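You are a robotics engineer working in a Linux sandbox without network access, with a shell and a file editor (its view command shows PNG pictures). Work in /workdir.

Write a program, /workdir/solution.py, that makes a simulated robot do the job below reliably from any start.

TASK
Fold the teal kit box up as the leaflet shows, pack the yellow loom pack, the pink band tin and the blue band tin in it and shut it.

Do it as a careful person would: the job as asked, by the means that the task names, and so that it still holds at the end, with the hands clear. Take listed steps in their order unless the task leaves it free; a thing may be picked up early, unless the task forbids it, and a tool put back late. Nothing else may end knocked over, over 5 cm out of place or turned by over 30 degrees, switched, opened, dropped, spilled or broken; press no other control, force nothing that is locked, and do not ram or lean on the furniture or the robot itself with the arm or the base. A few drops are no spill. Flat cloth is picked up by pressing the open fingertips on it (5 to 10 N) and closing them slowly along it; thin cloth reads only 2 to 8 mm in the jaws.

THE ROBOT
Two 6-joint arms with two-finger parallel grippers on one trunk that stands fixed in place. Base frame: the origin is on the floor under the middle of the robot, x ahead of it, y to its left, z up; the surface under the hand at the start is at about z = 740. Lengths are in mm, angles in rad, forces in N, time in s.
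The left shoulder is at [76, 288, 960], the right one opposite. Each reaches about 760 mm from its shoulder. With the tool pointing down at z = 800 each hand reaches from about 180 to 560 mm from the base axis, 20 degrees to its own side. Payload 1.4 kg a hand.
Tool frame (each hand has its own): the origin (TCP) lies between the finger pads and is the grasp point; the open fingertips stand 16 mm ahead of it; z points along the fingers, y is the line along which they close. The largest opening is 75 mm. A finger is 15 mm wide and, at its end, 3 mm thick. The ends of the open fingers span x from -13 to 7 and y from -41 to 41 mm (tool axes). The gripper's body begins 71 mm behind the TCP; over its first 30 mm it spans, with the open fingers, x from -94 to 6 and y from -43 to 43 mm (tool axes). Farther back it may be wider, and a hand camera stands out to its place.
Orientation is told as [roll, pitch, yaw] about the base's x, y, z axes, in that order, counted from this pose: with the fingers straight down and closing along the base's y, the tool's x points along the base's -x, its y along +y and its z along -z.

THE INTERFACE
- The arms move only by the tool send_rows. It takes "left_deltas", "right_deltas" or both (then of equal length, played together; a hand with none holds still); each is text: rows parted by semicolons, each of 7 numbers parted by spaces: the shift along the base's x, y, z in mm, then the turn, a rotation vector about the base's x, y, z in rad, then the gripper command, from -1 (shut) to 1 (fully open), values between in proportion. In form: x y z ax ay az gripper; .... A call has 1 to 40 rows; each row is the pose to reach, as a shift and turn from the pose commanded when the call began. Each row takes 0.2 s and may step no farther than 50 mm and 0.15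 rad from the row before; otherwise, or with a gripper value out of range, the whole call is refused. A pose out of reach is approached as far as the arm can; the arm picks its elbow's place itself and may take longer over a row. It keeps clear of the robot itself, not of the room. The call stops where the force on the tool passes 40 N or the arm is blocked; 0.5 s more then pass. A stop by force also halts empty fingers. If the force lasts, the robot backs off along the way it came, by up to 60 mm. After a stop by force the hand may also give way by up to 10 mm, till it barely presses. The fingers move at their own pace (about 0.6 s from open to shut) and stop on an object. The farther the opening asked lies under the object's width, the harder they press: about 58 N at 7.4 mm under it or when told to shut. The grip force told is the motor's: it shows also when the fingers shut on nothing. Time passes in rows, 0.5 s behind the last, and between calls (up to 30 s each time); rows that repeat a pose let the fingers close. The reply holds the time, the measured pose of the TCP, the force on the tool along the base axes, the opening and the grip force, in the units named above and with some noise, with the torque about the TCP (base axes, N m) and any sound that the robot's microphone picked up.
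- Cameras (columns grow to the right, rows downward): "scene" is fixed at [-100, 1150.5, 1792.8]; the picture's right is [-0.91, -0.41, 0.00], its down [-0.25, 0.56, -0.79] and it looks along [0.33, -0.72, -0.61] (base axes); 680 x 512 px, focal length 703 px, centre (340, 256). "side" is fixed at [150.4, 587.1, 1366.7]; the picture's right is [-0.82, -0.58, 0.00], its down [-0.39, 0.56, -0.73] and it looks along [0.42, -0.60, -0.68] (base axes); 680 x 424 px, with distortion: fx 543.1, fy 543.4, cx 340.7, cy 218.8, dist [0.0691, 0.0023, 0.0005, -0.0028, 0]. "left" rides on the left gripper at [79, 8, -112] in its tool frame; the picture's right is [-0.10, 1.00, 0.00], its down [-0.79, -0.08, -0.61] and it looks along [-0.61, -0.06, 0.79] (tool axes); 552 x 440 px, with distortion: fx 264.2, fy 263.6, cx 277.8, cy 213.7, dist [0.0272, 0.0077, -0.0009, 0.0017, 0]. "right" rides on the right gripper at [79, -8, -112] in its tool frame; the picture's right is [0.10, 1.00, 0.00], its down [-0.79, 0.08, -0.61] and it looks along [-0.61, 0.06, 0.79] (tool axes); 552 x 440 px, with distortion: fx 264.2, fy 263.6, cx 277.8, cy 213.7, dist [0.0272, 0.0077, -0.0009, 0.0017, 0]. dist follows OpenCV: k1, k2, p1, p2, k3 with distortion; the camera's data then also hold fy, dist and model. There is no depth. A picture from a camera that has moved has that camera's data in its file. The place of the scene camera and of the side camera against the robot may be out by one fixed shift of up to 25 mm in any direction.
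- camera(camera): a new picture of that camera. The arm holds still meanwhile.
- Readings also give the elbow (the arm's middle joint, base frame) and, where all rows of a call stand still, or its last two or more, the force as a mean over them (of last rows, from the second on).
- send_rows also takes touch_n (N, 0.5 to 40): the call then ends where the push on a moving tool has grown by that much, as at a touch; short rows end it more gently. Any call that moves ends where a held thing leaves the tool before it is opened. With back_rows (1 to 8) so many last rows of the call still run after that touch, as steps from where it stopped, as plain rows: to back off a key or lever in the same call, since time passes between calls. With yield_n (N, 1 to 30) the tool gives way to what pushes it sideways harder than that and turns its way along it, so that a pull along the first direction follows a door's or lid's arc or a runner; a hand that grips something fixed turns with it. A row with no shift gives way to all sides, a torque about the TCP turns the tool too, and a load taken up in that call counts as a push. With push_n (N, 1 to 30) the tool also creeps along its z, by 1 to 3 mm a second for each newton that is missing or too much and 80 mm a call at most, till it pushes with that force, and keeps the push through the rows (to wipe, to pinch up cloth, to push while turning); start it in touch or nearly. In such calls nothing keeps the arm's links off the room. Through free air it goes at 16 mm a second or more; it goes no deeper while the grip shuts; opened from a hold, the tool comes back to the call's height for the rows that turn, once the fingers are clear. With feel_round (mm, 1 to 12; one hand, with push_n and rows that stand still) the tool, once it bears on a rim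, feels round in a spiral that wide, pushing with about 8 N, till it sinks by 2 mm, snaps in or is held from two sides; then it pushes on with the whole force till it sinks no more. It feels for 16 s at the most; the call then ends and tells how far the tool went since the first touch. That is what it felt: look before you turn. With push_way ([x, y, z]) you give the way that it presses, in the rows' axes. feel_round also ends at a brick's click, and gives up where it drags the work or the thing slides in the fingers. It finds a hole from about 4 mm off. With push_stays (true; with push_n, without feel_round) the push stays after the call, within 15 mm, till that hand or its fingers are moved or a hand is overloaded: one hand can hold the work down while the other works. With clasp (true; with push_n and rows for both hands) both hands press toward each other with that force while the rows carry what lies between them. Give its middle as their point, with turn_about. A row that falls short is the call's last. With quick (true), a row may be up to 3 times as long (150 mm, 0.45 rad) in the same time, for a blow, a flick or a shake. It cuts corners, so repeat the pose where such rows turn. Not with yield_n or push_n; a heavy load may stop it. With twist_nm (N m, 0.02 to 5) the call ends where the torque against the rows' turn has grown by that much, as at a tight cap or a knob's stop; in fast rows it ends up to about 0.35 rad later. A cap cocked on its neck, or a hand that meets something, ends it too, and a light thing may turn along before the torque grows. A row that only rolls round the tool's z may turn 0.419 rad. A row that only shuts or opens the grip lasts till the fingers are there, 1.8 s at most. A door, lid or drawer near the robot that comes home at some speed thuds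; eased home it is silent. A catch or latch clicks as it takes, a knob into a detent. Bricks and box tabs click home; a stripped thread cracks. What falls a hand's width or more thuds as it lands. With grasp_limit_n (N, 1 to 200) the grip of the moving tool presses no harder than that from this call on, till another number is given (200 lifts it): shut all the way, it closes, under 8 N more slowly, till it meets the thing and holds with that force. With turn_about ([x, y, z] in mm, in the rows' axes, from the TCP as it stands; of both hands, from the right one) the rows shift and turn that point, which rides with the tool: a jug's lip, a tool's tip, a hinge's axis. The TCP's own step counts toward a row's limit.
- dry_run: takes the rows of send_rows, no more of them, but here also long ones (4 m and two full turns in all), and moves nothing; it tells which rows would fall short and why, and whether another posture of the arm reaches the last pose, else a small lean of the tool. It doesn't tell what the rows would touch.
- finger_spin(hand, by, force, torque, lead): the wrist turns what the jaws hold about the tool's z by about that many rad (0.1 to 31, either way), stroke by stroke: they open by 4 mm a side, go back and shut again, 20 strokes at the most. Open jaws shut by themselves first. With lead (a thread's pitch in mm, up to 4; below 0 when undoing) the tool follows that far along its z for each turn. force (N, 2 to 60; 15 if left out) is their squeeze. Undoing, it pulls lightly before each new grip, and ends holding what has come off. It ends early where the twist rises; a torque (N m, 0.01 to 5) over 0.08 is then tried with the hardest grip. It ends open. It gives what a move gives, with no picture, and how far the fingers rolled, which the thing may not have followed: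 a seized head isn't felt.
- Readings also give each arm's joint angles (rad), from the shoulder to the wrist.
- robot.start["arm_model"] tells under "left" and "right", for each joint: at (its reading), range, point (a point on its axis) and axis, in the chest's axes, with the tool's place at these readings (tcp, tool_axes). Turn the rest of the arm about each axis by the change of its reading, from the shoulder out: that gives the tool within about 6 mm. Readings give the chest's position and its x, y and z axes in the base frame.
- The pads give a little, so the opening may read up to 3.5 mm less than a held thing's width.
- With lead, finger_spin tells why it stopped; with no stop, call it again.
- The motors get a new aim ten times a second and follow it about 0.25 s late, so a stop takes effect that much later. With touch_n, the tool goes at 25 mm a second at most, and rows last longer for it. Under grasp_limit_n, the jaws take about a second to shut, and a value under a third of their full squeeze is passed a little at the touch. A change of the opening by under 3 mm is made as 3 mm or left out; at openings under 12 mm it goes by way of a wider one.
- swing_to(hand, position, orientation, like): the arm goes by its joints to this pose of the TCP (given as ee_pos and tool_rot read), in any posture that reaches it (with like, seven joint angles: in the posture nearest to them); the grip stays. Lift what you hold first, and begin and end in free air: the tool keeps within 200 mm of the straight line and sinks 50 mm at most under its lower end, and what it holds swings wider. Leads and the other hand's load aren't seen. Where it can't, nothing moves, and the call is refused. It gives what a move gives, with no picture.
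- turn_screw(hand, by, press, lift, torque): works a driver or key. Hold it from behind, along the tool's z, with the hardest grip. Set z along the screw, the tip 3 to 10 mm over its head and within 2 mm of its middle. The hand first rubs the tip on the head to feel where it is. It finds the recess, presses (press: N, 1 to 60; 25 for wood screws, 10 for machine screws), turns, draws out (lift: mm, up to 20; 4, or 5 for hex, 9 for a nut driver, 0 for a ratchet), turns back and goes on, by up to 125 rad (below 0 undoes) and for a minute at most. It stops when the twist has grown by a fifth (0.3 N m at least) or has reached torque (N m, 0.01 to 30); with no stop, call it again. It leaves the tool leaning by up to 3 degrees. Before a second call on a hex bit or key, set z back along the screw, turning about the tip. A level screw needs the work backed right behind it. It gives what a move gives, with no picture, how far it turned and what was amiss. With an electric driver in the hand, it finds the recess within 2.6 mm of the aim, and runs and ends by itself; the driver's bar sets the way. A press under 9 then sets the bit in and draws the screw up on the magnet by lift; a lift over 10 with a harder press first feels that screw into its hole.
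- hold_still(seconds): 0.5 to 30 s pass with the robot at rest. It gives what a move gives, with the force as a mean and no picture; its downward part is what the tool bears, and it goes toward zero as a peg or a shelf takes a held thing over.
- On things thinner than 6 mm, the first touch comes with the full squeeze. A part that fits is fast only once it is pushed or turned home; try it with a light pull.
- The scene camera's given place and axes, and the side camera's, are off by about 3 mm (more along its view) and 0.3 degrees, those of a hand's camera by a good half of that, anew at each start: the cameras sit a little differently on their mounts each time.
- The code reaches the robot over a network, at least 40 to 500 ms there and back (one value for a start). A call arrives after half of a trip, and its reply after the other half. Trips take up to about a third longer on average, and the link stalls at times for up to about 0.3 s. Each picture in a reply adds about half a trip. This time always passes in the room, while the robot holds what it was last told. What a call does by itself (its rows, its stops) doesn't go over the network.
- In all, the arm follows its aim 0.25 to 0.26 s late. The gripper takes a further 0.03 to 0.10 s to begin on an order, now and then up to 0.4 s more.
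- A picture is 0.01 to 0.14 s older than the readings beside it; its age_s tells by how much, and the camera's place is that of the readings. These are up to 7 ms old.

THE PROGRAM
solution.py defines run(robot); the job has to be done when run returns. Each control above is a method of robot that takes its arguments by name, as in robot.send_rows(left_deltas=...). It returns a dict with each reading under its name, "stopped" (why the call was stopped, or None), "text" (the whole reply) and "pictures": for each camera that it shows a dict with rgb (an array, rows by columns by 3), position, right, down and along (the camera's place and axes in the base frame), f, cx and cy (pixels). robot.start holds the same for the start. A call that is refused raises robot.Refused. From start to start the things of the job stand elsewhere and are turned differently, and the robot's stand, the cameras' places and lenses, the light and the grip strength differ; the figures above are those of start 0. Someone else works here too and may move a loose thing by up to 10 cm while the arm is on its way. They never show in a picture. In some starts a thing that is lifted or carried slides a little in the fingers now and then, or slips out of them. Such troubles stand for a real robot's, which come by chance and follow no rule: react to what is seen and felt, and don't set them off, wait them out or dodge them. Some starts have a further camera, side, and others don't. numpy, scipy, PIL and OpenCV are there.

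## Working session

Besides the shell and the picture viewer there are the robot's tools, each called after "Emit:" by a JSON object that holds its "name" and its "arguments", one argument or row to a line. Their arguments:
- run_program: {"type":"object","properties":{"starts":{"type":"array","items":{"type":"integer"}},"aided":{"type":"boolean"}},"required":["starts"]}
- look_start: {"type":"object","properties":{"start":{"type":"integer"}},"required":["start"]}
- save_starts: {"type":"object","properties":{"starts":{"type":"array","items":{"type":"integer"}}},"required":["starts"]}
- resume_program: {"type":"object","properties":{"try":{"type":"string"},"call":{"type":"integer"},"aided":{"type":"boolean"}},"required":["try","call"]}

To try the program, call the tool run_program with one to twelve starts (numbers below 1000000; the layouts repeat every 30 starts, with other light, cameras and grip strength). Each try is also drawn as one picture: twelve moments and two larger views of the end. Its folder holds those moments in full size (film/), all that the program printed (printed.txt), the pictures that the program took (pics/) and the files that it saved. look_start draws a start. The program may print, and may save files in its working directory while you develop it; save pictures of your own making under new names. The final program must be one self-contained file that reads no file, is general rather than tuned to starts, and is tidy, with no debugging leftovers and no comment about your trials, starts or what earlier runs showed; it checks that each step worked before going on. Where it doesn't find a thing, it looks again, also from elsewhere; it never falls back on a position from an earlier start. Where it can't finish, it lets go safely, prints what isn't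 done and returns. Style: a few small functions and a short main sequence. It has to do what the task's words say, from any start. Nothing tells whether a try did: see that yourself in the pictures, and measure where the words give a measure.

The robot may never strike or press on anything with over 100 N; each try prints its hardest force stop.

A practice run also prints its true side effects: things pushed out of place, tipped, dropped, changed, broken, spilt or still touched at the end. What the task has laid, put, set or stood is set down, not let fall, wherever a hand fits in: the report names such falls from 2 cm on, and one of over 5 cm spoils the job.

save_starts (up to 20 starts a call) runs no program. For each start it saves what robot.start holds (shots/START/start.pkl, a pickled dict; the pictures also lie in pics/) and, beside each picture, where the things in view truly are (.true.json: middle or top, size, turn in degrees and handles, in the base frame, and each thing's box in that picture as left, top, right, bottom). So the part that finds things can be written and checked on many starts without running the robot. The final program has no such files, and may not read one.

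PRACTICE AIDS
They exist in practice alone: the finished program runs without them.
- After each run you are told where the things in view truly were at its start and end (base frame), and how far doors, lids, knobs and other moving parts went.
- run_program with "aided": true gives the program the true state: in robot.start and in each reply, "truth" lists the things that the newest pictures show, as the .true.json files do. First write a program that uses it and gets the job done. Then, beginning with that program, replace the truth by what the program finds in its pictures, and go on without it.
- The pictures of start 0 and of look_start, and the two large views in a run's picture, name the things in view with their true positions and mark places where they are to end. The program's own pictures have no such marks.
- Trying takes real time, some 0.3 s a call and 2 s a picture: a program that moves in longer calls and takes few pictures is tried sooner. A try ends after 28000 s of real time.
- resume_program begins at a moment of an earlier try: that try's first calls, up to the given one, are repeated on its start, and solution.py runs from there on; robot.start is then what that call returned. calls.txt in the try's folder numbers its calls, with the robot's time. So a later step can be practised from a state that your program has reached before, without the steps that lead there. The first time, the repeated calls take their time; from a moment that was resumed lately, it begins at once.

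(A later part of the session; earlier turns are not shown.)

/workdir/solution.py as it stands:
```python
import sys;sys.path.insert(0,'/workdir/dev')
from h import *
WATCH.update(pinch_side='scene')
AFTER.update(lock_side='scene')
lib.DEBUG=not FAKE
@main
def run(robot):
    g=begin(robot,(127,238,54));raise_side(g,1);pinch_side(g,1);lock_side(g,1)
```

```bash
cd /workdir && cat src/e_walls.py src/f_sides.py
```

```text
# ---------------------------------------------------------------- the front and back walls

def flip(rig, crease, y, length, grip):
    """Raises a flat flap on the left by the grip of one finger pad on its edge, and pinches it.
    The hand is turned so that the pad meets the edge with its lowest corner."""
    turned = hand(yaw=-12, out=4, front=3.5)

    def pad(reach, height):
        return shift(crease + reach, y, height + lowest(turned)) @ turned @ shift(0, 27.5)

    def lead(*keys, step=4):
        """The right hand, which holds the card down, pushes against the left so that the card stays."""
        holding = [(rig.aim(RIGHT), None, (push[0] / 2, 0, -18)) for _, _, push in keys]
        rig.together({LEFT: keys, RIGHT: holding}, step)

    def stroke(force):
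        rig.move(LEFT, (pad(length + 10, 12), 55, FREE), step=20, wait=0)
        rig.move(LEFT, pad(length + 9, 1), (pad(length + 8, -1), None, (0, 0, -2)), step=4)
        table = (rig.tip(LEFT) - pad(0, 0))[2, 3]

        def arc(angle, force, under=0):
            across = min(angle / 10, 1.5)
            push = (-force * cos(angle) - across * sin(angle), 0, across * cos(angle) - force * sin(angle))
            return pad(length * cos(angle), table + length * sin(angle) - under), None, push

        lead((pad(length, table), None, (-2, 0, -2)), (pad(length, table), None, (-force, 0, -2)))
        off = -3 - (rig.tip(LEFT) - pad(length, 0))[0, 3]
        rig.box = rig.box @ shift(off * (abs(off) < 9))
        lead(arc(0, force), arc(15, force), arc(32, force))
        return arc(45, 4, 2), arc(58, 2, 4), arc(72, 1, 9)

    for force in (9, 11):
        rig.move(LEFT, (pad(length + 10, 50), 55, FREE), step=35, wait=0)
        # The first stroke only sets the edge off the table, so that the second takes it higher on the pad.
        stroke(force)
        lead((pad(length, 22), None, FREE), step=12)
        lead(*stroke(force - 2), step=5)
        lead((shift(-15) @ grip, None, FREE), (grip, 4, FREE), (grip, 0, FREE), (grip, 0, FREE), step=7)
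        if 0.5 < rig.arms[LEFT].opening < 3:
            return
    raise Trouble("a flap did not come off the table")


def drop_flap(rig):
    aim = rig.aim(LEFT)
    rig.move(LEFT, (aim, None, FREE), (shift(14) @ aim, 50), back(shift(25) @ aim, 45), wait=0)


def start_back_wall(rig, goal):
    """Lifts the lid by a wing, takes the box to `goal` and there bends the back wall half way up."""
    grip = hand(77.2, 158, 20, 0, 6, 0)

    def held(wall, lid):
        return shift(0, 51 + 50 * cos(wall), 50 * sin(wall)) @ rx(lid) @ shift(0, -101) @ grip

    press_on(rig, 58, np.interp(rig.box[:2, 3].sum(), (520, 570), (120, 80)))
    flip(rig, 77.2, 168, 41.3, grip)
    rig.folds["wing", LEFT] = 43
    lift_off(rig, RIGHT)
    stand_aside(rig, RIGHT)
    rig.move(LEFT, *[seen_from(rig, LEFT, blend(rig.box, goal, share ** 2)) @ held(15 * share, 56 * share)
                     for share in np.linspace(0, 1, 8)])
    rig.box = goal @ shift(0, -4)
    press_on(rig, 60, -5)
    rig.move(LEFT, (held(45, 56), None, (0, -0.5, 0.5)), (held(65, 56), None, (0, -1.5, 0.5)), (held(85, 56), None, (0, -2.2, 0)))
    rig.move(LEFT, (held(60, 52), None, FREE), held(38, 42), wait=0)
    drop_flap(rig)
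    lift_off(rig, RIGHT)


def start_front_wall(rig):
    """Bends the front wall by its ear, far enough for a finger to get behind its edge."""
    grip, crease = hand(83.3, -77, 22, 0, 6, np.interp(rig.box[0, 3], (385, 415), (8, 14))), shift(0, -51)

    def held(wall):
        return crease @ rx(-wall) @ inv(crease) @ grip

    rig.move(LEFT, hand(140, -20, 110, 0, 6, 6), step=30, wait=0)
    press_on(rig, 60, -5)
    flip(rig, 83.3, -69, 46.5, grip)
    rig.folds["front ear", LEFT] = 45
    rig.move(LEFT, held(14), held(28), held(46), wait=2)
    rig.move(LEFT, held(22), wait=0)
    drop_flap(rig)
    lift_off(rig, RIGHT)


def fold_back_wall(rig):
    """Pushes the back wall so far over that it springs back to upright. The finger starts behind
    the lid, since it would bend the ear if it came behind the wall while that leans back."""
    def finger(y, z, ahead=0, down=0, out=50):
        return hand(64, y, z, 0, out, 3), 0, (0, -ahead, -down)

    rig.move(LEFT, hand(*READY), step=30, wait=0)
    press_on(rig, 155, 0)
    rig.move(LEFT, (hand(180, 100, 70, 0, 35, 20), 0), hand(150, 112, 14, 0, 39, 16), step=25, wait=0)
    rig.move(LEFT, finger(112, 14), finger(105, 35), finger(85, 55, 0.7), finger(60, 65, 1.2), finger(46, 62, 1.5))
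    rig.move(LEFT, finger(48, 42, 2.2), finger(38, 40, 2.6), finger(26, 36, 2.8, 1), finger(18, 28, 2.8, 2.5, 44),
             finger(14, 20, 3.8, 6, 30), finger(11, 13, 4.2, 8, 18), step=8)
    for force in range(9, 30):
        _, y, z = rig.tip(LEFT)[:3, 3]
        if np.degrees(np.arctan2(z, y - 51)) > 154:
            break
        rig.move(LEFT, finger(11, 13, min(3 + force / 7, 5), force, 18))
    rig.move(LEFT, finger(14, 20, 3, 6, 25), finger(16, 28, 1, 2, 40), finger(30, 38), finger(50, 42), finger(72, 40),
             hand(160, 85, 45, 0, 38, 17), wait=0)
    rig.move(LEFT, hand(190, 70, 70, 0, 35, 20), hand(*READY), step=25, wait=0)
    lift_off(rig, RIGHT)
    rig.folds.update({("wing", LEFT): 35, ("front ear", LEFT): 38, ("back ear", LEFT): -20, ("back ear", RIGHT): -20})


def raise_front_wall(rig):
    """Pushes the front wall upright with one finger and takes the box by it."""
    def pad(wall, radius=49, under=10, front=16):
        return hand(52, -51 - radius * cos(wall), radius * sin(wall) - under, 90, 38 + wall / 9, front) @ shift(0, -18)

    rig.move(LEFT, (hand(*READY), 36), step=30, wait=0)
    press(rig, on_card(hand(56, 9, front=42), 44), 44, 15)
    rig.move(LEFT, shift(45, 0, 55) @ pad(15, 62), shift(z=30) @ pad(15, 62), pad(15, 62), step=20, wait=0)
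    rig.move(LEFT, *[(pad(wall), None, (0, 1.5, 0.5)) for wall in (18, 30, 45, 60, 72)], (pad(90, 44, 10, 5), None, (0, 2.4, 0)), step=7)
    rig.folds["front"] = 90
    clamp(rig, LEFT, hand(52, -51, 36, 90, 48))
    lift_off(rig, RIGHT)


# ---------------------------------------------------------------- the ears and the side walls

BEHIND = hand(175, 100, 60, 0, 35, 20), hand(140, 100, 50, 0, 42, 14), hand(62, 90, 44, 0, 50, 3)


def fold_back_ear(rig, side):
    """Sweeps the ear round against its wall, with the fingertip low so that the wall stays up."""
    sweep = [hand(x, y, z, 0, out, front) for x, y, z, out, front in (
        (175, 105, 60, 35, 20), (104, 105, 14, 46, 16), (105, 74, 13, 46, 16), (115, 54, 11, 44, 18), (115, 36, 11, 42, 20),
        (103, 20, 10, 40, 30), (86, 12, 9, 34, 40), (66, 15, 9, 26, 45), (52, 26, 9, 22, 45))]
    clear = hand(47, 12, 14, 0, 22, 45), hand(65, 0, 65, 0, 25, 40)
    rig.move(side, (hand(185, 0, 70, 45, 35, 15), 0, FREE), *sweep[:2], step=25, wait=0)
    rig.move(side, *sweep[2:6], step=10)
    if rig.tip(side)[1, 3] < 35:
        rig.move(side, *sweep[6:], step=10, wait=0)
    else:
        # The ear of a wall that leans forward digs into the flap. The last push leans the wall back.
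        rig.move(side, sweep[3], hand(150, 50, 60, 0, 40, 25), hand(130, 0, 70, 0, 35, 35), *clear[::-1], step=15, wait=0)
    rig.move(side, (hand(47, 38, 9, 0, 22, 45), None, (0, 1, 0)), step=10, wait=2)
    rig.move(side, (clear[0], None, FREE), clear[1], step=15, wait=0)
    rig.folds["back ear", side] = 88
    look(rig, side, ("back ear", side))
    if rig.folds["back ear", side] < 30:
        raise Trouble("a back ear did not come round")
    rig.folds["back ear", side] = 88


def fold_front_ear(rig, side):
    """Sweeps the ear round against the wall that the other hand holds."""
    sweep = [hand(x, y, z, yaw, 36, front) for x, y, z, yaw, front in (
        (160, -60, 80, 70, 8), (135, -97, 55, 70, 0), (112, -95, 22, 70, 0), (114, -55, 22, 70, 4), (112, -36, 22, 70, 8),
        (101, -22, 22, 70, 12), (84, -15, 22, 72, 12), (64, -17, 22, 76, 12), (49, -25, 22, 80, 8), (42, -36, 22, 84, 5))]
    rig.move(side, (sweep[0], 0, FREE), *sweep[1:3], step=25, wait=0)
    rig.move(side, *sweep[3:-1], (sweep[-1], None, (-1, -2.5, 0)), step=10, wait=2)
    rig.move(side, (hand(44, -20, 30, 80, 36, 12), None, FREE), hand(70, -15, 75, 70, 36, 12), step=15, wait=0)
    rig.folds["front ear", side] = 88


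def push_back_wall(rig, side, force):
    """Pushes the back wall upright from behind: while it leans back, its ear holds the side wall's top up."""
    rig.move(side, (hand(*READY), 0, FREE), *BEHIND, step=25, wait=0)
    rig.move(side, hand(62, 66, 44, 0, 50, 3), (hand(62, 58, 44, 0, 50, 3), None, (0, -force, 0)), step=6)


def leave_back_wall(rig, side):
    rig.move(side, (BEHIND[-1], None, FREE), *BEHIND[-2::-1], hand(*READY), step=25, wait=0)


def inner_tip(x, z, out, width=0, inward=0, up=0):
    """A hand astride a side wall, given by the place of its inner fingertip."""
    return hand(x, -4, z, 0, out, 31) @ shift(0, -width / 2), width, (-inward, 0, up)


def outer_tip(x, z, out, width, inward=0, up=0):
    return hand(x, -4, z, 0, out, 31) @ shift(0, width / 2), width, (-inward, 0, up)


def raise_side(rig, side):
    """Tilts the box to get a finger under a flat side flap, raises that and turns its end over the ears."""
    def under(wall, top):
        """A point of the inner wall's underside at these angles of the creases."""
        return (85.7 + 50 * cos(wall) + 4.7 * cos(wall + top / 2) + 30 * cos(wall + top),
                0.75 + 50 * sin(wall) + 4.7 * sin(wall + top / 2) + 30 * sin(wall + top))

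    grip = rig.aim(-side)
    rig.move(side, inner_tip(205, 70, 35), inner_tip(205, 12, 45), step=25, wait=0)
    rig.move(-side, (grip, None, FREE), shift(85, 0, 6) @ ry(5) @ shift(-85) @ grip, step=8)
    rig.move(side, inner_tip(178, 12, 45), step=10, wait=0)
    rig.move(-side, grip, (grip, None, (0, 0, -15)), step=8)
    rig.move(side, inner_tip(165, 25, 45), inner_tip(*under(30, 18), 45, 0, 0.5, 0.5),
             inner_tip(*under(50, 28), 42, 0, 1), inner_tip(*under(70, 35), 35, 0, 1.3))
    rig.move(side, inner_tip(*under(88, 45), 30, 20, 1.5, -0.5), inner_tip(*under(91, 70), 30, 42, 1, -1.5),
             inner_tip(53, 50, 30, 42, 0.5, -2), step=10, wait=0)
    rig.folds.update({("outer", side): 60, ("top", side): 44, ("inner", side): 66})


def raise_side_again(rig, side):
    """Pushes a wall that has sprung open upright with one finger, and its end down with the other."""
    rig.move(side, outer_tip(175, 70, 40, 75), outer_tip(140, 18, 45, 75), step=25, wait=0)
    rig.move(side, outer_tip(105, 24, 45, 75, 0.5), outer_tip(89, 26, 45, 75, 1.5), outer_tip(89, 26, 36, 60, 1.5, -0.5),
             outer_tip(89, 25, 28, 48, 1, -1.5), step=8, wait=0)


def pinch_side(rig, side):
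    """Pinches the double wall together over the ears and shears it down, so that its tabs enter their slots."""
    grip, rig.heard = rig.aim(-side), ""
    rig.move(side, inner_tip(55, 35, 20, 36, 0, -2), inner_tip(64, 24, 8, 24, 0, -1.5), step=10)
    pinch = (outer_tip(87, 22, -3, 17), outer_tip(87, 22, 4, 12, up=0.5), outer_tip(86.5, 22, 12, 0, up=0.5),
             outer_tip(84, 22, 0, 0, up=-2))
    rig.together({side: pinch, -side: [(grip, None, (0, 0, -force)) for force in (6, 6, 6, 15)]}, step=6, wait=2)
    if not 4 < rig.arms[side].opening < 7.5:
        raise Trouble("a side wall did not roll over")
    rig.box = rig.box @ shift(side * (rig.tip(side)[0, 3] - 83.3))
    if rig.box[1, 3] > 185:
        carry(rig, spot(385, 175, 10), side)
    for lean, force in ((-16, 5), (-24, 13), (-32, 14)):
        rig.move(side, outer_tip(84, 22, lean, 0, up=-force), step=6, wait=2)
        if "click" in rig.heard or side == LEFT:
            break
    rig.move(side, outer_tip(84, 22, lean, 0), inner_tip(76, 22, lean + 4, 18 - lean / 2), inner_tip(71, 26, 0, 26),
             inner_tip(71, 70, 5, 26), step=15, wait=0)
    if "click" not in rig.heard:
        look(rig, side, ("outer", side))
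        if rig.folds["outer", side] < 80:
            raise Trouble("a side wall sprang open")


def lock_side(rig, side):
    """Presses on the top of a double wall till its tabs click into the floor; the other hand lets go."""
    def tip(z, force=0):
        return shift(83, 0, z) @ rz(30 if side == RIGHT else 0) @ hand(yaw=90, front=26), 0, (0, 0, -force)

    rig.move(side, tip(80), tip(60), step=20, wait=0)
    rig.move(side, tip(53), tip(53, 14), step=4)
    if "click" not in rig.heard:
        let_go(rig)
    if "click" not in rig.heard:
        push_back_wall(rig, -side, 3.5)
        rig.move(side, tip(53, 5), tip(53, 14), tip(53, 5), tip(53, 24))
        leave_back_wall(rig, -side)
    lift_off(rig, side)
    rig.move(side, hand(*READY), step=30, wait=0)
    if "click" not in rig.heard:
        raise Trouble("the tabs of a side wall did not click")
    rig.folds.update({"back": 90, ("outer", side): 90, ("top", side): 90, ("inner", side): 90})
```

```bash
cd /workdir && cat src/g_lid.py src/h_goods.py
```

```text
# ---------------------------------------------------------------- the lid

def lid_frame(lid):
    """z runs up the lid from its crease, y out of its outer face; at 0 it is upright, at 90 shut."""
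    return shift(0, 51, 50.75) @ rx(lid)


def tuck_frame(lid, tuck):
    return lid_frame(lid) @ shift(0, 0, 99.6) @ rx(tuck)


def turn_wing(rig, side):
    """Pinches a wing that stands out and turns it forward."""
    def held(angle):
        return shift(77.2, 51) @ rz(-angle) @ hand(26, 0, 112, 90, np.interp(angle, (0, 135), (30, 20)))

    start = held(rig.folds.get(("wing", side), 0))
    rig.move(side, (back(start, 70), 45, FREE), start, (start, 0), step=20, wait=2)
    if not 0.5 < rig.arms[side].opening < 3:
        raise Trouble("a wing is not between the fingers")
    rig.move(side, *map(held, (20, 45, 70, 90, 115, 135, 115, 90, 72)), (held(72), 30), back(held(72), 60))
    rig.folds["wing", side] = 70


def crease_wing(rig, side):
    """Squeezes a wing against the lid, from where it springs back to square."""
    def jaws(x, width, ahead=25):
        return hand(77.2 + x, 51 - ahead + width / 2, 105, 90, 45), width

    rig.move(side, (*jaws(75, 45), FREE), step=25, wait=0)
    rig.move(side, jaws(25, 45), jaws(-22, 45))
    rig.move(side, jaws(-22, 3, 3.5), step=6, wait=2)
    caught = rig.arms[side].opening > 3.9
    rig.move(side, jaws(-22, 45), jaws(25, 45), jaws(75, 45), wait=0)
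    rig.folds["wing", side] = 92 if caught else 20
    if not caught:
        raise Trouble("the finger passed by a wing")


def fold_tuck(rig):
    """Pinches the tuck flap and turns it while it leads the lid back, where that stays open."""
    def held(lid, tuck):
        return tuck_frame(lid, tuck) @ hand(42, 0, 24, 90, 20)

    rig.move(RIGHT, (shift(110) @ held(0, 28), 70, FREE), held(0, 28), (held(0, 28), 0), step=20, wait=2)
    if not 0.5 < rig.arms[RIGHT].opening < 3:
        raise Trouble("the tuck flap is not between the fingers")
    rig.move(RIGHT, *[held(-90 * share, 28 + 112 * share) for share in np.linspace(0, 1, 8)[1:]])
    rig.move(RIGHT, held(-75, 117), held(-60, 95), held(-45, 72), (held(-45, 72), 30), back(held(-45, 72), 50))
    rig.folds["tuck"] = 70


def behind_lid(lid, width, lean, depth=22, push=FREE, out=42):
    """The right hand astride the lid's end, its rear fingertip on the lid so far under the tuck flap's crease."""
    tip = lid_frame(lid) @ shift(32, 1, 99.6) @ rx(max(lean - lid, 0)) @ shift(0, 0, -depth)
    return shift(*tip[:3, 3]) @ rx(lean) @ hand(0, -width / 2, 0, 90, out), width, push


def squeezing(lid, tuck, push=FREE):
    """The fingertips hold the lid and the tuck flap at these angles."""
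    half = (180 - tuck) / 2
    return behind_lid(lid, 47 * sin(half) + 1.5, min(lid - half, 42), 21, push)


def catch_tuck(rig):
    """Pushes the lid forward from where it rests and takes it and the tuck flap between the fingertips.
    The flap is bent before it can meet the hand that holds the box."""
    rest = np.clip(rig.folds["lid"], -48, 20 if rig.holder else 52)

    def push(lid, along=0):
        return rx(lid)[:3, :3] @ (0, -np.interp(lid - rest, (0, 25, 65), (0, 1.4, 2.2)), -along)

    def pushing(lid, width=70):
        lean, depth, out = (np.interp(lid, (-44, -15, 20, 52), values)
                            for values in ((13, 8, -29, -5), (9, 14, 11, 18), (29, 32, 42, 42)))
        return behind_lid(lid, width, lean, depth, push(lid), out)

    start = shift(0, np.interp(rest, (-44, 0, 52), (18, 12, 6))) @ pushing(rest)[0]
    rig.move(RIGHT, (shift(110, 0, 45) @ start, 70, FREE), back(start, 50), start, step=20)
    lid = max(rest, 20)
    rig.move(RIGHT, *map(pushing, np.linspace(rest, lid, 7)))
    rig.move(RIGHT, pushing(lid, 38), step=6, wait=2)
    for least, tuck, along in ((22, 95, 2), (28, 115, 3), (35, 135, 3)):
        lid = max(rest, least)
        rig.move(RIGHT, squeezing(lid, tuck, push(lid, along if rig.holder else 1)), step=6, wait=2)
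    if rig.arms[RIGHT].opening > 25:
        raise Trouble("the tuck flap stands edgewise between the fingers")
    return lid


def shut_lid(rig):
    """Leads the tuck flap behind the front wall; the front finger then rises clear while the rear one presses on.
    The push is steep, since the box is no longer held and would slide."""
    rest, down = rig.folds["lid"], np.array([0, 0, -1.0])
    lid = catch_tuck(rig)
    force = np.interp(rest, (0, 50), (2.8, 1.5))
    rig.move(RIGHT, squeezing(lid, 135, force * (down + (0, -0.25, 0))), wait=0)
    let_go(rig)
    for lid in np.arange(54, 88, 2.5):
        rig.move(RIGHT, squeezing(lid, 135, force * down), step=8)
        if rig.tip(RIGHT)[2, 3] < 73:
            break
    rig.move(RIGHT, behind_lid(lid + 3, 26, 20, 23, force * down), behind_lid(lid + 7, 34, 0, 25, force * down),
             *[behind_lid(90, 34, -6, 28, force * down) for force in (4, 8)], step=6)
    rig.folds.update(lid=88, tuck=102)
    rig.move(RIGHT, behind_lid(90, 34, -6, 28), shift(z=60) @ behind_lid(90, 34, 10, 28)[0], wait=0)


def press_lid(rig):
    """Presses the lid home near its front edge, once the tuck flap is in."""
    home = on_card(shift(12, -36, 50.75) @ hand(0, 0, 0, 0, 10, 15), 20)
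    rig.move(RIGHT, (shift(z=60) @ home, 20, FREE), shift(z=36) @ home, step=30, wait=0)
    rig.move(RIGHT, (shift(z=22) @ home, None, (0, 0, -1.5)), home, (home, None, (0, 0, -10)), step=6)
    if rig.tip(RIGHT)[2, 3] - home[2, 3] > 7:
        raise Trouble("the lid does not go down")
    rig.folds.update(lid=88, tuck=102)
    lift_off(rig, RIGHT)


# ---------------------------------------------------------------- the goods

# For each thing: its hue, its least saturation, its length and width, and from where to where up it is coloured.
GOODS = {"yellow loom pack": (52, 0.5, 70, 34, 0, 20), "pink band tin": (338, 0.2, 42, 42, 13, 19),
         "blue band tin": (220, 0.3, 42, 42, 13, 19)}
# For each thing: its x in the box, the hand's yaw there, and the least and most that it may lean there.
SLOTS = dict(zip(GOODS, ((0, 0, 5, 33), (-46, 90, 22, 32), (46, 90, 4, 12))))
BOARD = 8.0
CORNER = np.array([150.0, -580.0])


def top_view(view, height):
    """Hue, saturation and brightness at a height over the table, a pixel a mm; the table is white."""
    grey = view.rgb[::4, ::4].reshape(-1, 3) + 1
    grey = grey[(grey.min(1) > 0.7 * grey.max(1)) & (grey.mean(1) > np.median(grey))]
    x, y = np.mgrid[:600, :850] + CORNER[:, None, None]
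    pixels = view.project(np.dstack([x, y, np.full_like(x, TABLE + height)])).astype(np.float32)
    flat = cv2.remap(view.rgb / np.median(grey, 0), pixels, None, cv2.INTER_LINEAR)
    return cv2.cvtColor(cv2.GaussianBlur(flat, (0, 0), 1), cv2.COLOR_RGB2HSV)


def find_thing(view, name, support=BOARD - 1):
    """The pose of a thing's underside, y along its length, if the picture shows most of its outline."""
    hue, saturation, length, width, low, high = GOODS[name]
    hsv = top_view(view, support + high)
    off = np.abs((hsv[..., 0] - hue + 180) % 360 - 180)
    mask = np.float32((off < (11 if length > width else 20)) & (hsv[..., 1] > saturation) & (hsv[..., 2] > 0.1))
    blobs, best = cv2.GaussianBlur(mask, (0, 0), 14), (0.6 if length > width else 0.3, None)
    if length > width:
        rim, turns = np.array(symmetric([(width / 2, -length / 2), (width / 2, length / 2)])), range(0, 180, 3)
    else:
        rim, turns = np.array([(cos(angle), sin(angle)) for angle in range(0, 360, 10)]) * width / 2, [0]
    for _ in range(3):
        peak = cv2.minMaxLoc(blobs)[3]
        cv2.circle(blobs, peak, 55, 0, -1)
        around, middle = cv2.getRectSubPix(mask, (201, 201), peak), CORNER + peak[::-1]
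        skirt = (view.pose[:2, 3] - middle) * (high - low) / (view.pose[2, 3] - TABLE - support - low)
        for turn in turns:
            top = rim @ rz(turn)[:2, :2].T + 70
            hull = cv2.convexHull(np.int32(np.vstack([top, top + skirt])[:, ::-1] * 8))
            shape = cv2.fillConvexPoly(np.zeros((141, 141), np.float32), hull, 1, shift=3)
            kernel = cv2.GaussianBlur(shape, (0, 0), 2) - cv2.GaussianBlur(shape, (0, 0), 5)
            _, score, _, at = cv2.minMaxLoc(cv2.matchTemplate(around, kernel / (kernel * shape).sum(), cv2.TM_CCORR))
            if score > best[0]:
                best = score, shift(*(middle + at[::-1] - 30), TABLE + support) @ rz(turn)
    if DEBUG: print(name[:4], round(best[0], 2), end=' ')
    return best[1]


DEBUG = False


def find_goods(rig, *names):
    """Looks over the table, from one place after another, till all of these are seen."""
    for x, y, yaw, front in ((350, -250, 0, 20), (380, -140, 20, 20), (360, -380, -10, 15), (310, -200, 0, 0),
                             (480, -200, 20, 25), (310, -350, 0, 0), (480, -330, 0, 25), (310, -80, 30, 0)):
        rig.move(RIGHT, (inv(rig.box) @ spot(x, y) @ hand(0, 0, 140, yaw, 0, front), 75, FREE), step=35, wait=2)
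        view = rig.view(RIGHT)
        seen = {name: find_thing(view, name) for name in names}
        rig.places.update({name: place for name, place in seen.items() if place is not None})
        names = [name for name in names if seen[name] is None]
        if not names:
            return
    raise Trouble("not found: the " + " and the ".join(names))


def lies_in_box(rig, name):
    """Looks into the box: whether the thing is on its floor."""
    rig.move(RIGHT, (hand(10, 15, 105, 0, 5, 16), 75, FREE), step=30, wait=2)
    view = rig.view(RIGHT)
    locate(rig, view)
    place = find_thing(view, name, CARD)
    if DEBUG and place is not None: print('in box at', (inv(rig.box) @ place)[:2, 3], round(heading(inv(rig.box) @ place)), end=' ')
    return place is not None and np.all(np.abs((inv(rig.box) @ place)[:2, 3]) < (68, 36))


def grip_on(rig, name, place):
    """The hand's pose on a thing: leaning as it will in the box, with the camera clear of the trunk."""
    arm, (length, width) = rig.arms[RIGHT], GOODS[name][2:4]
    easy = arm.reach(spot(380, -200, -25) @ hand(z=40, front=15), arm.q)
    for lean in sorted(range(-20, 46, 5), key=lambda lean: abs(lean - np.mean(SLOTS[name][2:]))):
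        grips = [place @ rz(turn) @ hand(z=4, front=lean) for turn in range(0, 360, 180 if length > width else 15)]
        grips = [grip for grip in grips if apply(grip, [(83, -8, -138), (-44, 0, -250)])[:, 0].min() > 205]
        postures = [(arm.reach(shift(z=62) @ grip, easy, 0.1), arm.reach(grip, easy, 0.1), grip) for grip in grips]
        options = [(norm(q - easy), grip) for above, q, grip in postures if above is not None and q is not None]
        if options:
            return inv(rig.box) @ min(options, key=lambda option: option[0])[1]
    raise Trouble(f"the {name} is out of reach")


def take(rig, name):
    """Goes over a thing, looks again from there till it is where it was thought to be, and grips it gently."""
    width = GOODS[name][3]
    rig.move(RIGHT, hand(*READY), step=30, wait=0)
    for _ in range(4):
        expected = rig.places[name]
        rig.move(RIGHT, (shift(z=60) @ grip_on(rig, name, expected), width + 28, FREE), step=30, wait=2)
        place = find_thing(rig.view(RIGHT), name)
        if place is None:
            find_goods(rig, name)
            continue
        rig.places[name] = place
        if norm(difference(place, expected)[0]) < 15:
            break
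    else:
        raise Trouble(f"the {name} is not seen clearly")
    grip = grip_on(rig, name, place)
    rig.move(RIGHT, shift(z=30) @ grip, grip, shift(z=-5) @ grip, step=8)
    above = rig.tip(RIGHT)[2, 3] - grip[2, 3]
    if above > 12:
        raise Trouble(f"a finger came down on the {name}")
    rig.move(RIGHT, shift(z=above + 1) @ grip, wait=0)
    if not width - 7 < rig.grasp(RIGHT, 10) < width + 4:
        raise Trouble(f"the {name} is not between the fingers")
    rig.load = name
    rig.lifted.add(name)
    rig.move(RIGHT, shift(z=45) @ rig.aim(RIGHT), wait=0)


def set_down(rig, target):
    """Lowers the carried thing till it stands, opens and rises."""
    rig.move(RIGHT, shift(z=6) @ target, (target, None, (0, 0, -2)), step=7)
    if rig.tip(RIGHT)[2, 3] - target[2, 3] > 12:
        raise Trouble(f"something is in the way of the {rig.load}")
    rig.load = None
    rig.move(RIGHT, (target, rig.arms[RIGHT].opening + 14, FREE), target, target, shift(z=40) @ target, step=20, wait=0)
    rig.move(RIGHT, shift(z=64) @ target, step=20, wait=0, grasp_limit_n=200)


def put(rig, name):
    """Carries the held thing in front of the lid's wing into the box and sets it down."""
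    x, yaw, least, most = SLOTS[name]
    lean = np.clip(-np.degrees(np.arcsin(rig.aim(RIGHT)[2, 0])), least, most)
    slot = shift(x, 3) @ rz(yaw) @ hand(z=CARD + 3, front=lean)
    over = shift(0, -15, 82) @ slot
    rig.move(RIGHT, shift(185 - x, -5) @ over, over, step=20, wait=2)
    locate(rig, rig.view(RIGHT))
    rig.move(RIGHT, over, shift(z=66) @ slot, wait=2)
    rig.move(RIGHT, shift(z=30) @ slot, step=7)
    if rig.tip(RIGHT)[2, 3] > 47 or rig.arms[RIGHT].opening < GOODS[name][3] - 7:
        raise Trouble(f"the {name} does not go into the box")
    set_down(rig, slot)
```

```bash
cd /workdir && cat src/y_main.py dev/h.py dev/full.py dev/lib.py /tmp/p47.py
```

```text
# ---------------------------------------------------------------- the job

def check(rig, side, fold, least, most=180):
    stand_aside(rig, -side)
    look(rig, side, fold)
    if not least < rig.folds[fold] < most:
        raise Trouble(f"the {fold} stands at {rig.folds[fold]:.0f} degrees")


def packing_spot(rig):
    """Near enough for the right hand to pack the box, and clear of the goods."""
    y = np.clip(rig.goods_edge + 165, 60, 120)
    return spot(np.interp(y, (90, 120), (375, 355)), y, 4)


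def bend_back_wall(rig):
    if rig.folds.get("back", 0) < 22:
        x, y = rig.box[:2, 3]
        home = np.clip(rig.goods_edge + 275, 80, 240)
        bring(rig, spot(max(min(x - 8, 325), x - 85), np.clip(y + 20, 0, max(home, 180)), 9))
        start_back_wall(rig, spot(max(385, x - 31), home, 3 + (home - 60) * 0.04))
    check(rig, LEFT, "back", 22)


def bend_front_wall(rig):
    if rig.folds.get("front", 0) < 13:
        start_front_wall(rig)
    check(rig, LEFT, "front", 13)


def stand_back_wall(rig):
    if rig.folds["back"] < 80:
        fold_back_wall(rig)
    check(rig, LEFT, "back", 80)


def make_side(rig, side):
    if side == RIGHT and not rig.holder:
        raise_front_wall(rig)
    hold(rig, -side)
    if side == LEFT:
        carry(rig, spot(390, max(packing_spot(rig)[1, 3], 90), 0))
    look(rig, side)
    if ("inner", side) not in rig.folds:
        fold_back_ear(rig, side)
        fold_front_ear(rig, side)
        raise_side(rig, side)
    else:
        if side == RIGHT:
            push_back_wall(rig, side, 1.5)
            leave_back_wall(rig, side)
        raise_side_again(rig, side)
    pinch_side(rig, side)
    lock_side(rig, side)


def fold_wing(rig, side):
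    hold(rig, -side)
    if side == RIGHT:
        carry(rig, packing_spot(rig))
    if rig.folds.get(("wing", side), 0) < 30:
        turn_wing(rig, side)
    crease_wing(rig, side)


def open_lid(rig):
    if rig.folds.get("lid", 0) > -30:
        hold(rig, LEFT)
        fold_tuck(rig)
    let_go(rig)
    check(rig, RIGHT, "lid", -90, -30)


def pack(rig, name):
    if not rig.load:
        look(rig, RIGHT)
        if name in rig.lifted and lies_in_box(rig, name):
            return
        take(rig, name)
    put(rig, name)
    if not lies_in_box(rig, name):
        raise Trouble(f"the {name} is not seen in the box")


def close(rig):
    if rig.folds["lid"] < 20:
        # The holding hand lies low, so that the tuck flap's corner passes it.
        hold(rig, LEFT, hand(48, -51, 41, 90, 59))
        carry(rig, spot(388, rig.box[1, 3], 0))
    if rig.folds["lid"] < 62:
        look(rig, RIGHT)
        rig.move(RIGHT, hand(*READY), step=30, wait=0)
        shut_lid(rig)
    check(rig, RIGHT, "lid", 62)
    press_lid(rig)
    check(rig, LEFT, "lid", 76)


# Each step: what it does, its function with its arguments, and the folds to measure after a trouble.
STEPS = [
    ("find the flat box", survey, (), ()),
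    ("draw it clear of the goods", free_blank, (), ()),
    ("bend the back wall", bend_back_wall, (), ("back",)),
    ("bend the front wall", bend_front_wall, (), ("front",)),
    ("stand the back wall up", stand_back_wall, (), ("back",)),
    ("fold and lock the right side", make_side, (RIGHT,), (("outer", RIGHT),)),
    ("fold and lock the left side", make_side, (LEFT,), (("outer", LEFT),)),
    ("fold the lid's left wing", fold_wing, (LEFT,), ()),
    ("fold the lid's right wing", fold_wing, (RIGHT,), ()),
    ("fold the tuck flap", open_lid, (), ("lid",)),
    *((f"pack the {name}", pack, (name,), ()) for name in GOODS),
    ("shut the lid", close, (), ("lid",))]


def achieve(rig, title, step, arguments, loose):
    """Does a step; after a trouble it draws back, looks and tries again. Tells whether it worked."""
    for attempt in range(4):
        try:
            if attempt:
                withdraw(rig)
                if rig.folds.get(("inner", RIGHT)) == 90:
                    let_go(rig)
                look(rig, RIGHT if rig.holder else LEFT, *loose)
                withdraw(rig)
            step(rig, *arguments)
            return True
        except (Trouble, rig.robot.Refused) as trouble:
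            print(f"Trying to {title}: {trouble}")
            if DEBUG is not None: print('   at', *[f'{t.name}:{t.lineno}' for t in __import__('traceback').extract_tb(trouble.__traceback__) if '/src/' in t.filename and 'a_core' not in t.filename][1:])
    return False


def finish(rig):
    """Sets down what is still carried, lets go of the box and takes the hands clear."""
    withdraw(rig)
    if rig.load:
        grip = grip_on(rig, rig.load, rig.places[rig.load])
        rig.move(RIGHT, shift(z=60) @ grip, step=25)
        set_down(rig, grip)
    let_go(rig)
    stand_aside(rig, LEFT, RIGHT)


def run(robot):
    rig = Rig(robot)
    for number, step in enumerate(STEPS):
        if not achieve(rig, *step):
            print("Not done:", "; ".join(title for title, *_ in STEPS[number:]))
            break
    try:
        finish(rig)
    except (Trouble, robot.Refused) as trouble:
        print(f"The hands may not be clear: {trouble}")
"""development harness: logging, saved states, kinematic fake"""
import pickle,glob,os,sys,atexit,traceback
import lib
from lib import *
import boxm,body,util,kin
SH={'front':'fw','back':'bw','lid':'l','tuck':'tf'}
for s,c in((-1,'l'),(1,'r')): SH.update({(n,s):c+k for n,k in(('front ear','fe'),('back ear','be'),('wing','lw'),('outer','ow'),('top','wt'),('inner','iw'))})
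LONG={v:k for k,v in SH.items()}
class Proxy:
    def __init__(s,robot): s.r=robot;s.start=robot.start;s.Refused=robot.Refused;s.n=0;s.truth={};s.A={};s.note(robot.start)
    def note(s,r):
        s.A={}
        for t in r.get('truth') or []:
            s.truth[t['name']]=t
            if 'now' in t: s.A[''.join(w[0] for w in t['name'][13:].split())]=t['now']
    def __getattr__(s,k):
        def f(**a):
            r=getattr(s.r,k)(**a)
            if k=='dry_run':
                s.n+=1
                if 'fall short' in r['text']: print('   ! dry',r['text'][:250])
                return r
            s.n+=1;s.last=r
            if k=='camera': s.note(r)
            else:
                odd=[l for l in r['text'].split('\n') if l.strip() and not l.startswith(('left_','right_','chest','clock','left joints','right joints','stops so far'))]
                if odd: print('   !',s.n,' / '.join(odd)[:220])
            return r
        return f
def save(g):
    if not FAKE: pickle.dump(({k:v for k,v in vars(g).items() if k!='robot'},g.robot.n,g.robot.truth),open(f'st{g.robot.n}.pkl','wb'))
FAKE=bool(os.environ.get('FAKE'))
WATCH={}
class Dev(Rig):
    def together(g,*a,**k):
        save(g);Rig.together(g,*a,**k);save(g)
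        f=sys._getframe(1)
        while 'a_core' in f.f_code.co_filename: f=f.f_back
        if not FAKE and f.f_code.co_name in WATCH:
            for s in a[0]: say(g,s,f'{f.f_code.co_name}:{f.f_lineno}')
            if WATCH[f.f_code.co_name]: see(g,*[list(a[0])[0] if c=='own' else c for c in WATCH[f.f_code.co_name].split()])
    def view(g,c):
        save(g);v=Rig.view(g,c);save(g)
        if not FAKE and c in NAME: pickle.dump((v.pose,g.box,g.folds,g.robot.last.get('truth'),g.robot.last['pictures'],getattr(g,'world',None)),open(f'v{g.robot.n}.pkl','wb'))
        return v
def load(state):
    return pickle.load(open(glob.glob(f'/workdir/runs/{state[0]:03d}*'+(f'start{state[2]}' if len(state)>2 else ''))[0]+f'/st{state[1]}.pkl','rb'))
def begin(robot,state=None):
    p=Proxy(robot)
    if isinstance(state,list): state=min(state,key=lambda st:abs(st[2]%30-robot.n) if FAKE else sum(norm(a.reading[:3,3]-robot.start[a.name+'_ee_pos']) for a in load(st)[0]['arms'].values()))
    if state: g=Dev.__new__(Dev);d,p.n,p.truth=load(state);vars(g).update(d);g.robot=p;[vars(a).setdefault('adrift',False) for a in g.arms.values()]
    else: g=Dev(p)
    if FAKE: robot.attach(g,state)
    return g
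def felt(g,s):
    a=g.arms[s];e=(a.solve(a.command,a.q)[0]-a.q)*a.STIFFNESS-a.drift*a.FRICTION;SG=np.array([.4,.6,.7,.06,.06,.05])
    return g.box[:3,:3].T@np.linalg.lstsq(a.levers(a.q)/SG[:,None],e/SG,rcond=None)[0]*(s,1,1)
def say(g,s,msg=''):
    if not FAKE: print(f'[{g.robot.n}]',msg,NAME[s][0],'aim',g.aim(s)[:3,3],'at',g.tip(s)[:3,3],'F',felt(g,s),'w',g.arms[s].opening)
def true_box(g):
    B=util.boxT(g.robot.truth['teal kit box']);B[2,3]-=1;return B
def anchor(g): g.world=g.box@inv(true_box(g))
def report(g,only=None):
    if FAKE: return
    if 'teal kit box' not in g.robot.truth: return print()
    T=inv(g.box)@getattr(g,'world',np.eye(4))@true_box(g)
    print(f'[{g.robot.n}] box',T[:3,3].round(),round(heading(T)),'tilt',g.robot.truth['teal kit box']['tilt'],' '.join(f'{k}={v:.0f}' for k,v in sorted(g.robot.A.items()) if abs(v)>2.5 and (only is None or k in only.split())))
def see(g,*cs,only=None):
    A={}
    if FAKE: return
    for c in cs or ('side',): g.view(c);A.update(g.robot.A)
    g.robot.A=A;report(g,only)
class Fake:
    class Refused(Exception): pass
    def __init__(s,n):
        n%=30;s.start=util.start(n);s.n=n;s.t=0;s.start['truth']=list(util.truth(n).values());s.g=None
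        s.mount={k:inv(kin.read(s.start,k))@View(s.start['pictures'][k]).pose for k in NAME.values()}
        s.K={k:kin.Kin(s.start['arm_model'][k]) for k in NAME.values()};s.worst={}
    def attach(s,g,state):
        _truth['g']=g;s.g=g;s.T={a.name:a.command for a in g.arms.values()};s.q={a.name:a.q for a in g.arms.values()};s.w={a.name:a.width for a in g.arms.values()}
        lib.Arm.lag=lambda *a:0;lib.Arm.learn=lambda a,*b:a.sightings.append(0) or 0
        for a in g.arms.values(): s.T[a.name]=a.command=a.planned=a.chain(a.goal)[0];s.q[a.name]=a.goal
    def out(s):
        o=dict(stopped=None,text='clock '+os.environ.get('CLICK','click'))
        for h in NAME.values():
            j=np.zeros(7);j[kin.JI]=s.q[h]
            o.update({h+'_ee_pos':s.T[h][:3,3],h+'_tool_rot':Rotation.from_matrix(s.T[h][:3,:3]@kin.R0).as_euler('xyz'),h+'_joint angles':j,h+'_grip_width':max(s.w[h],5.7 if any(f.name in('pinch_side','crease_wing','shut_lid') for f in traceback.extract_stack()) else 1.2)})
        return o
    def send_rows(s,**k):
        g=s.g;R={h:np.array([r.split() for r in k[h+'_deltas'].split(';')],float) for h in NAME.values() if h+'_deltas' in k};C=dict(s.T);m=[999]*5;hit={}
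        for i in range(len(next(iter(R.values())))):
            s.t+=.2
            for h in R:
                r=R[h][i];T=pose(r[3:6])@C[h];T[:3,3]=C[h][:3,3]+r[:3];a=g.arms[LEFT if h=='left' else RIGHT]
                assert steps(T,s.T[h],50,.15)==1 and abs(r[6])<=1
                s.T[h]=T;s.q[h]=a.solve(T,s.q[h])[0];s.w[h]=(r[6]+1)*37.5;m[3]=min(m[3],np.degrees(s.K[h].margin(s.q[h]).min()))
                if os.environ.get('HIT'):
                    for kk,d in boxm.near(inv(g.box)@a.tcp(s.q[h]),s.w[h],-a.side,{SH[n]:v for n,v in g.folds.items()},('floor',)).items():
                        if kk[1][0]!='f' or os.environ['HIT']=='2': hit[(h[0],)+kk]=min(hit.get((h[0],)+kk,99),d)
            S=[body.spheres(s.K[a.name],s.q[a.name]+a.error[:6],s.w[a.name],-a.side) for a in g.arms.values()]
            m[:3]=np.minimum(m[:3],[body.gap(*S),min(map(body.beam,S)),min((a[22:,2]-a[22:,3]).min() for a in S)-740])
            m[4]=min(m[4],body.gap(S[0][48:],S[1]),body.gap(S[0],S[1][50:]))
        s.t+=.7;f=sys._getframe()
        while f and not(f.f_code.co_filename.endswith('.py') and ('/src/' in f.f_code.co_filename and 'a_core' not in f.f_code.co_filename or 'solution' in f.f_code.co_filename or '/tmp/' in f.f_code.co_filename)): f=f.f_back
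        where=f'{f.f_code.co_name}:{f.f_lineno}'
        bad=' '.join(f'{n}{v:.0f}' for n,v,l in zip(('arms','beam','table','joint','wrist'),m,(28,33,8,4,68)) if v<l)+''.join(f" {'/'.join(k)}:{d:.0f}" for k,d in hit.items())
        k_=where+'lr'[list(R)[0]=='right']
        if bad and bad not in s.worst.get(k_,''): s.worst[k_]=(s.worst.get(k_,'')+' '+bad).strip()
        return s.out()
    def camera(s,camera):
        g=s.g;p=dict(s.start['pictures'][camera]);v=View(p)
        if camera in s.T:
            a=g.arms[LEFT if camera=='left' else RIGHT];T=s.T[camera]@s.mount[camera];p.update(position=T[:3,3],right=T[:3,0],down=T[:3,1],along=T[:3,2]);v.pose=a.camera(s.q[camera],s.mount[camera])
        im=np.full(p['rgb'].shape,200,np.uint8);at=v.project(placed(g.box@panel_frames(g.folds),OWNER,SAMPLES[:,0]))
        for i in range(len(PANELS)): cv2.fillPoly(im,[np.int32(at[OWNER==i]*8)],(30,110,115),shift=3)
        p['rgb']=cv2.GaussianBlur(im,(0,0),.7);return dict(pictures={camera:p},text='')
    def swing_to(s,**k): return s.out()
    def hold_still(s,seconds): return s.out()
    def dry_run(s,**k): return dict(text='')
def loc(g,s,*loose):
    n=look(g,s,*[LONG[k] for k in loose])
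    if not FAKE: print('locate',n,{k:round(g.folds[LONG[k]]) for k in loose});report(g)
def ymin(g):
    return np.clip(max(t['centre'][1] for k,t in g.robot.truth.items() if k.endswith(('tin','pack')) and not k.startswith('goal'))+272,80,240)
AFTER={};OPT={}
POST=dict(start_back_wall={'back':37},start_front_wall={'front':19},fold_back_wall={'back':88},fold_tuck={'lid':-44},shut_lid={'lid':90})
def _wrap(n):
    f=getattr(lib,n)
    def w(g,*a,**k):
        if not FAKE and n in AFTER: print(f'[{g.robot.n}] >',n,*[x for x in a if isinstance(x,(int,str))])
        r=f(g,*a,**k)
        if not FAKE and n=='locate': print('',{SH[x]:round(g.folds.get(x,0)) for x in a[1:]},end=' ');report(g)
        if not FAKE and n=='look' and hasattr(g,'world') and OPT.get('truthfix'):
            T=g.world@true_box(g);T=spot(T[0,3],T[1,3],heading(T)+90)
            if steps(T,g.box,6,.06)>1: print('   TRUTHFIX');g.box=T
        if not FAKE and AFTER.get(n): see(g,*AFTER[n].split())
        if FAKE: g.folds.update(POST.get(n,{}))
        if not FAKE: save(g)
        return r
    setattr(lib,n,w);globals()[n]=w
for _n,_f in list(vars(lib).items()):
    if type(_f).__name__=='function' and _f.__code__.co_varnames[:1]==('rig',) and _n not in ('seen_from','grip_on','packing_spot'): _wrap(_n)
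if FAKE:
    _truth={}
    def _find(v,k,support=7): t=_truth[k];return shift(*t['centre'][:2],747)@rz(t['yaw']+90) if support>2 else _truth['g'].box
    lib.find_thing=_find
    lib.Rig.grasp=lambda g,s,f:(g.move(s,(g.aim(s),36)),36)[1]
    _init=Fake.__init__
    def _i(s,n): _init(s,n);_truth.update(util.truth(n))
    Fake.__init__=_i

def main(f):
    """prints go to log.txt; only lines printed with out() and the result reach the reply"""
    def run(robot):
        if FAKE: return f(robot)
        import time
        sys.stdout=open('log.txt','w',buffering=1)
        try: f(robot);e=OPT.get('end','finished')
        except Exception as x:
            traceback.print_exc(file=sys.stdout)
            e=f'{type(x).__name__} {x} '+' '.join(f'{t.name}:{t.lineno}' for t in traceback.extract_tb(x.__traceback__) if ('/src/' in t.filename and 'a_core' not in t.filename) or 'solution' in t.filename)
        sys.stdout.close();sys.stdout=sys.__stdout__;print(e,*[l.strip()[:150] for l in open('log.txt') if l.startswith(('Trying','   at'))],sep='\n')
    return run

def once(g,i):
    """one attempt only"""
    st=STEPS[i];getattr(lib,st[1].__name__)(g,*st[2])
def go(g,first=0,last=99):
    for i,st in enumerate(STEPS):
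        if not first<=i<=last: continue
        if not FAKE: print(f'[{g.robot.n}] #{i}')
        if not achieve(g,*st): print('Not done:',st[0]);OPT['end']='NOT DONE '+st[0];break
        if i==0 and not FAKE and 'teal kit box' in g.robot.truth: anchor(g)
    if last==99: finish(g)
import sys;sys.path.insert(0,'/workdir/dev')
from h import *
AFTER.update(raise_side='',pinch_side='scene',lock_side='scene',crease_wing='scene',put='',take='')
lib.DEBUG=not FAKE
@main
def run(robot):
    go(begin(robot))
import glob as _g
for _f in sorted(_g.glob('/workdir/src/[a-y]_*.py')): exec(compile(open(_f).read(),_f,'exec'))
np.set_printoptions(precision=1,suppress=True,linewidth=200)
import os,sys;os.environ['FAKE']='';sys.path.insert(0,'/workdir/dev')
from h import *
for f in sorted(glob.glob('/workdir/runs/127_start47/v39*.pkl')+glob.glob('/workdir/runs/127_start47/v40*.pkl')):
    P,box,folds,truth,pics,world=pickle.load(open(f,'rb'));v=View(list(pics.values())[0]);v.pose=P
    t=[t for t in truth if t['name']=='yellow loom pack']
    if not t: continue
    c=apply(world,t[0]['centre']);hsv=top_view(v,27);i,j=np.int32(c[:2]-CORNER);p=hsv[i-10:i+10,j-10:j+10].reshape(-1,3)
    print(f[-8:],np.percentile(p,[10,50,90],axis=0).T.round(2).tolist())
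```

```bash
cd /workdir && cat dev/ed.py dev/fk.py; ls runs | tail -30; ls runs/*/v*.pkl | wc -l; du -sh runs; df -h /workdir | tail -1; python3 /tmp/p47.py
```

```text
def sub(p,a,b,n=None):
    p=p if '/' in p else '/workdir/src/'+p+'.py';s=open(p).read();assert a in s,(p,a);open(p,'w').write(s.replace(a,b))
"""python3 dev/fk.py 0,1,2 : kinematic check of solution.py"""
import os,sys,runpy,traceback;os.environ['FAKE']='1';sys.path.insert(0,'/workdir/dev')
from h import *
os.makedirs('/tmp/fk',exist_ok=True);os.chdir('/tmp/fk')
for n in (range(30) if sys.argv[1]=='all' else eval('['+sys.argv[1]+']')):
    r=Fake(n)
    try: runpy.run_path(sys.argv[2] if len(sys.argv)>2 else '/workdir/solution.py')['run'](r);e='ok'
    except Trouble as x: e='FAIL '+str(x)+' '+' '.join(f'{t.name}:{t.lineno}' for t in traceback.extract_tb(x.__traceback__) if ('/src/' in t.filename and 'a_core' not in t.filename) or 'solution' in t.filename)
    print(n,e,round(r.t),'s',*[f'| {k} {v}' for k,v in r.worst.items()],flush=True)
114_start33
115_start40
116_start39
117_start32
118_start33
119_start33
120_start33
121_start33
122_start33
123_start33
124_start33
125_start33
126_start42
127_start34
127_start43
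127_start45
127_start46
127_start47
127_start48
127_start49
127_start51
127_start54
127_start55
128_start54
129_start54
130_start54
131_start54
132_start54
133_start48
134_start54
2008
4.3G	runs
/dev/vda        252G  5.9G   76G   8% /
v392.pkl [[0.0, 0.0, 0.0], [0.0, 0.0, 0.0], [0.0, 0.0, 0.0]]
v397.pkl [[40.79, 46.71, 47.34], [0.16, 0.45, 0.54], [1.04, 1.23, 1.29]]Traceback (most recent call last):
  File "/tmp/p47.py", line 7, in <module>
    c=apply(world,t[0]['centre']);hsv=top_view(v,27);i,j=np.int32(c[:2]-CORNER);p=hsv[i-10:i+10,j-10:j+10].reshape(-1,3)
  File "/workdir/src/a_core.py", line 66, in apply
    return np.asarray(points) @ frame[:3, :3].T + frame[:3, 3]
                                ~~~~~^^^^^^^^
TypeError: 'NoneType' object is not subscriptable
```

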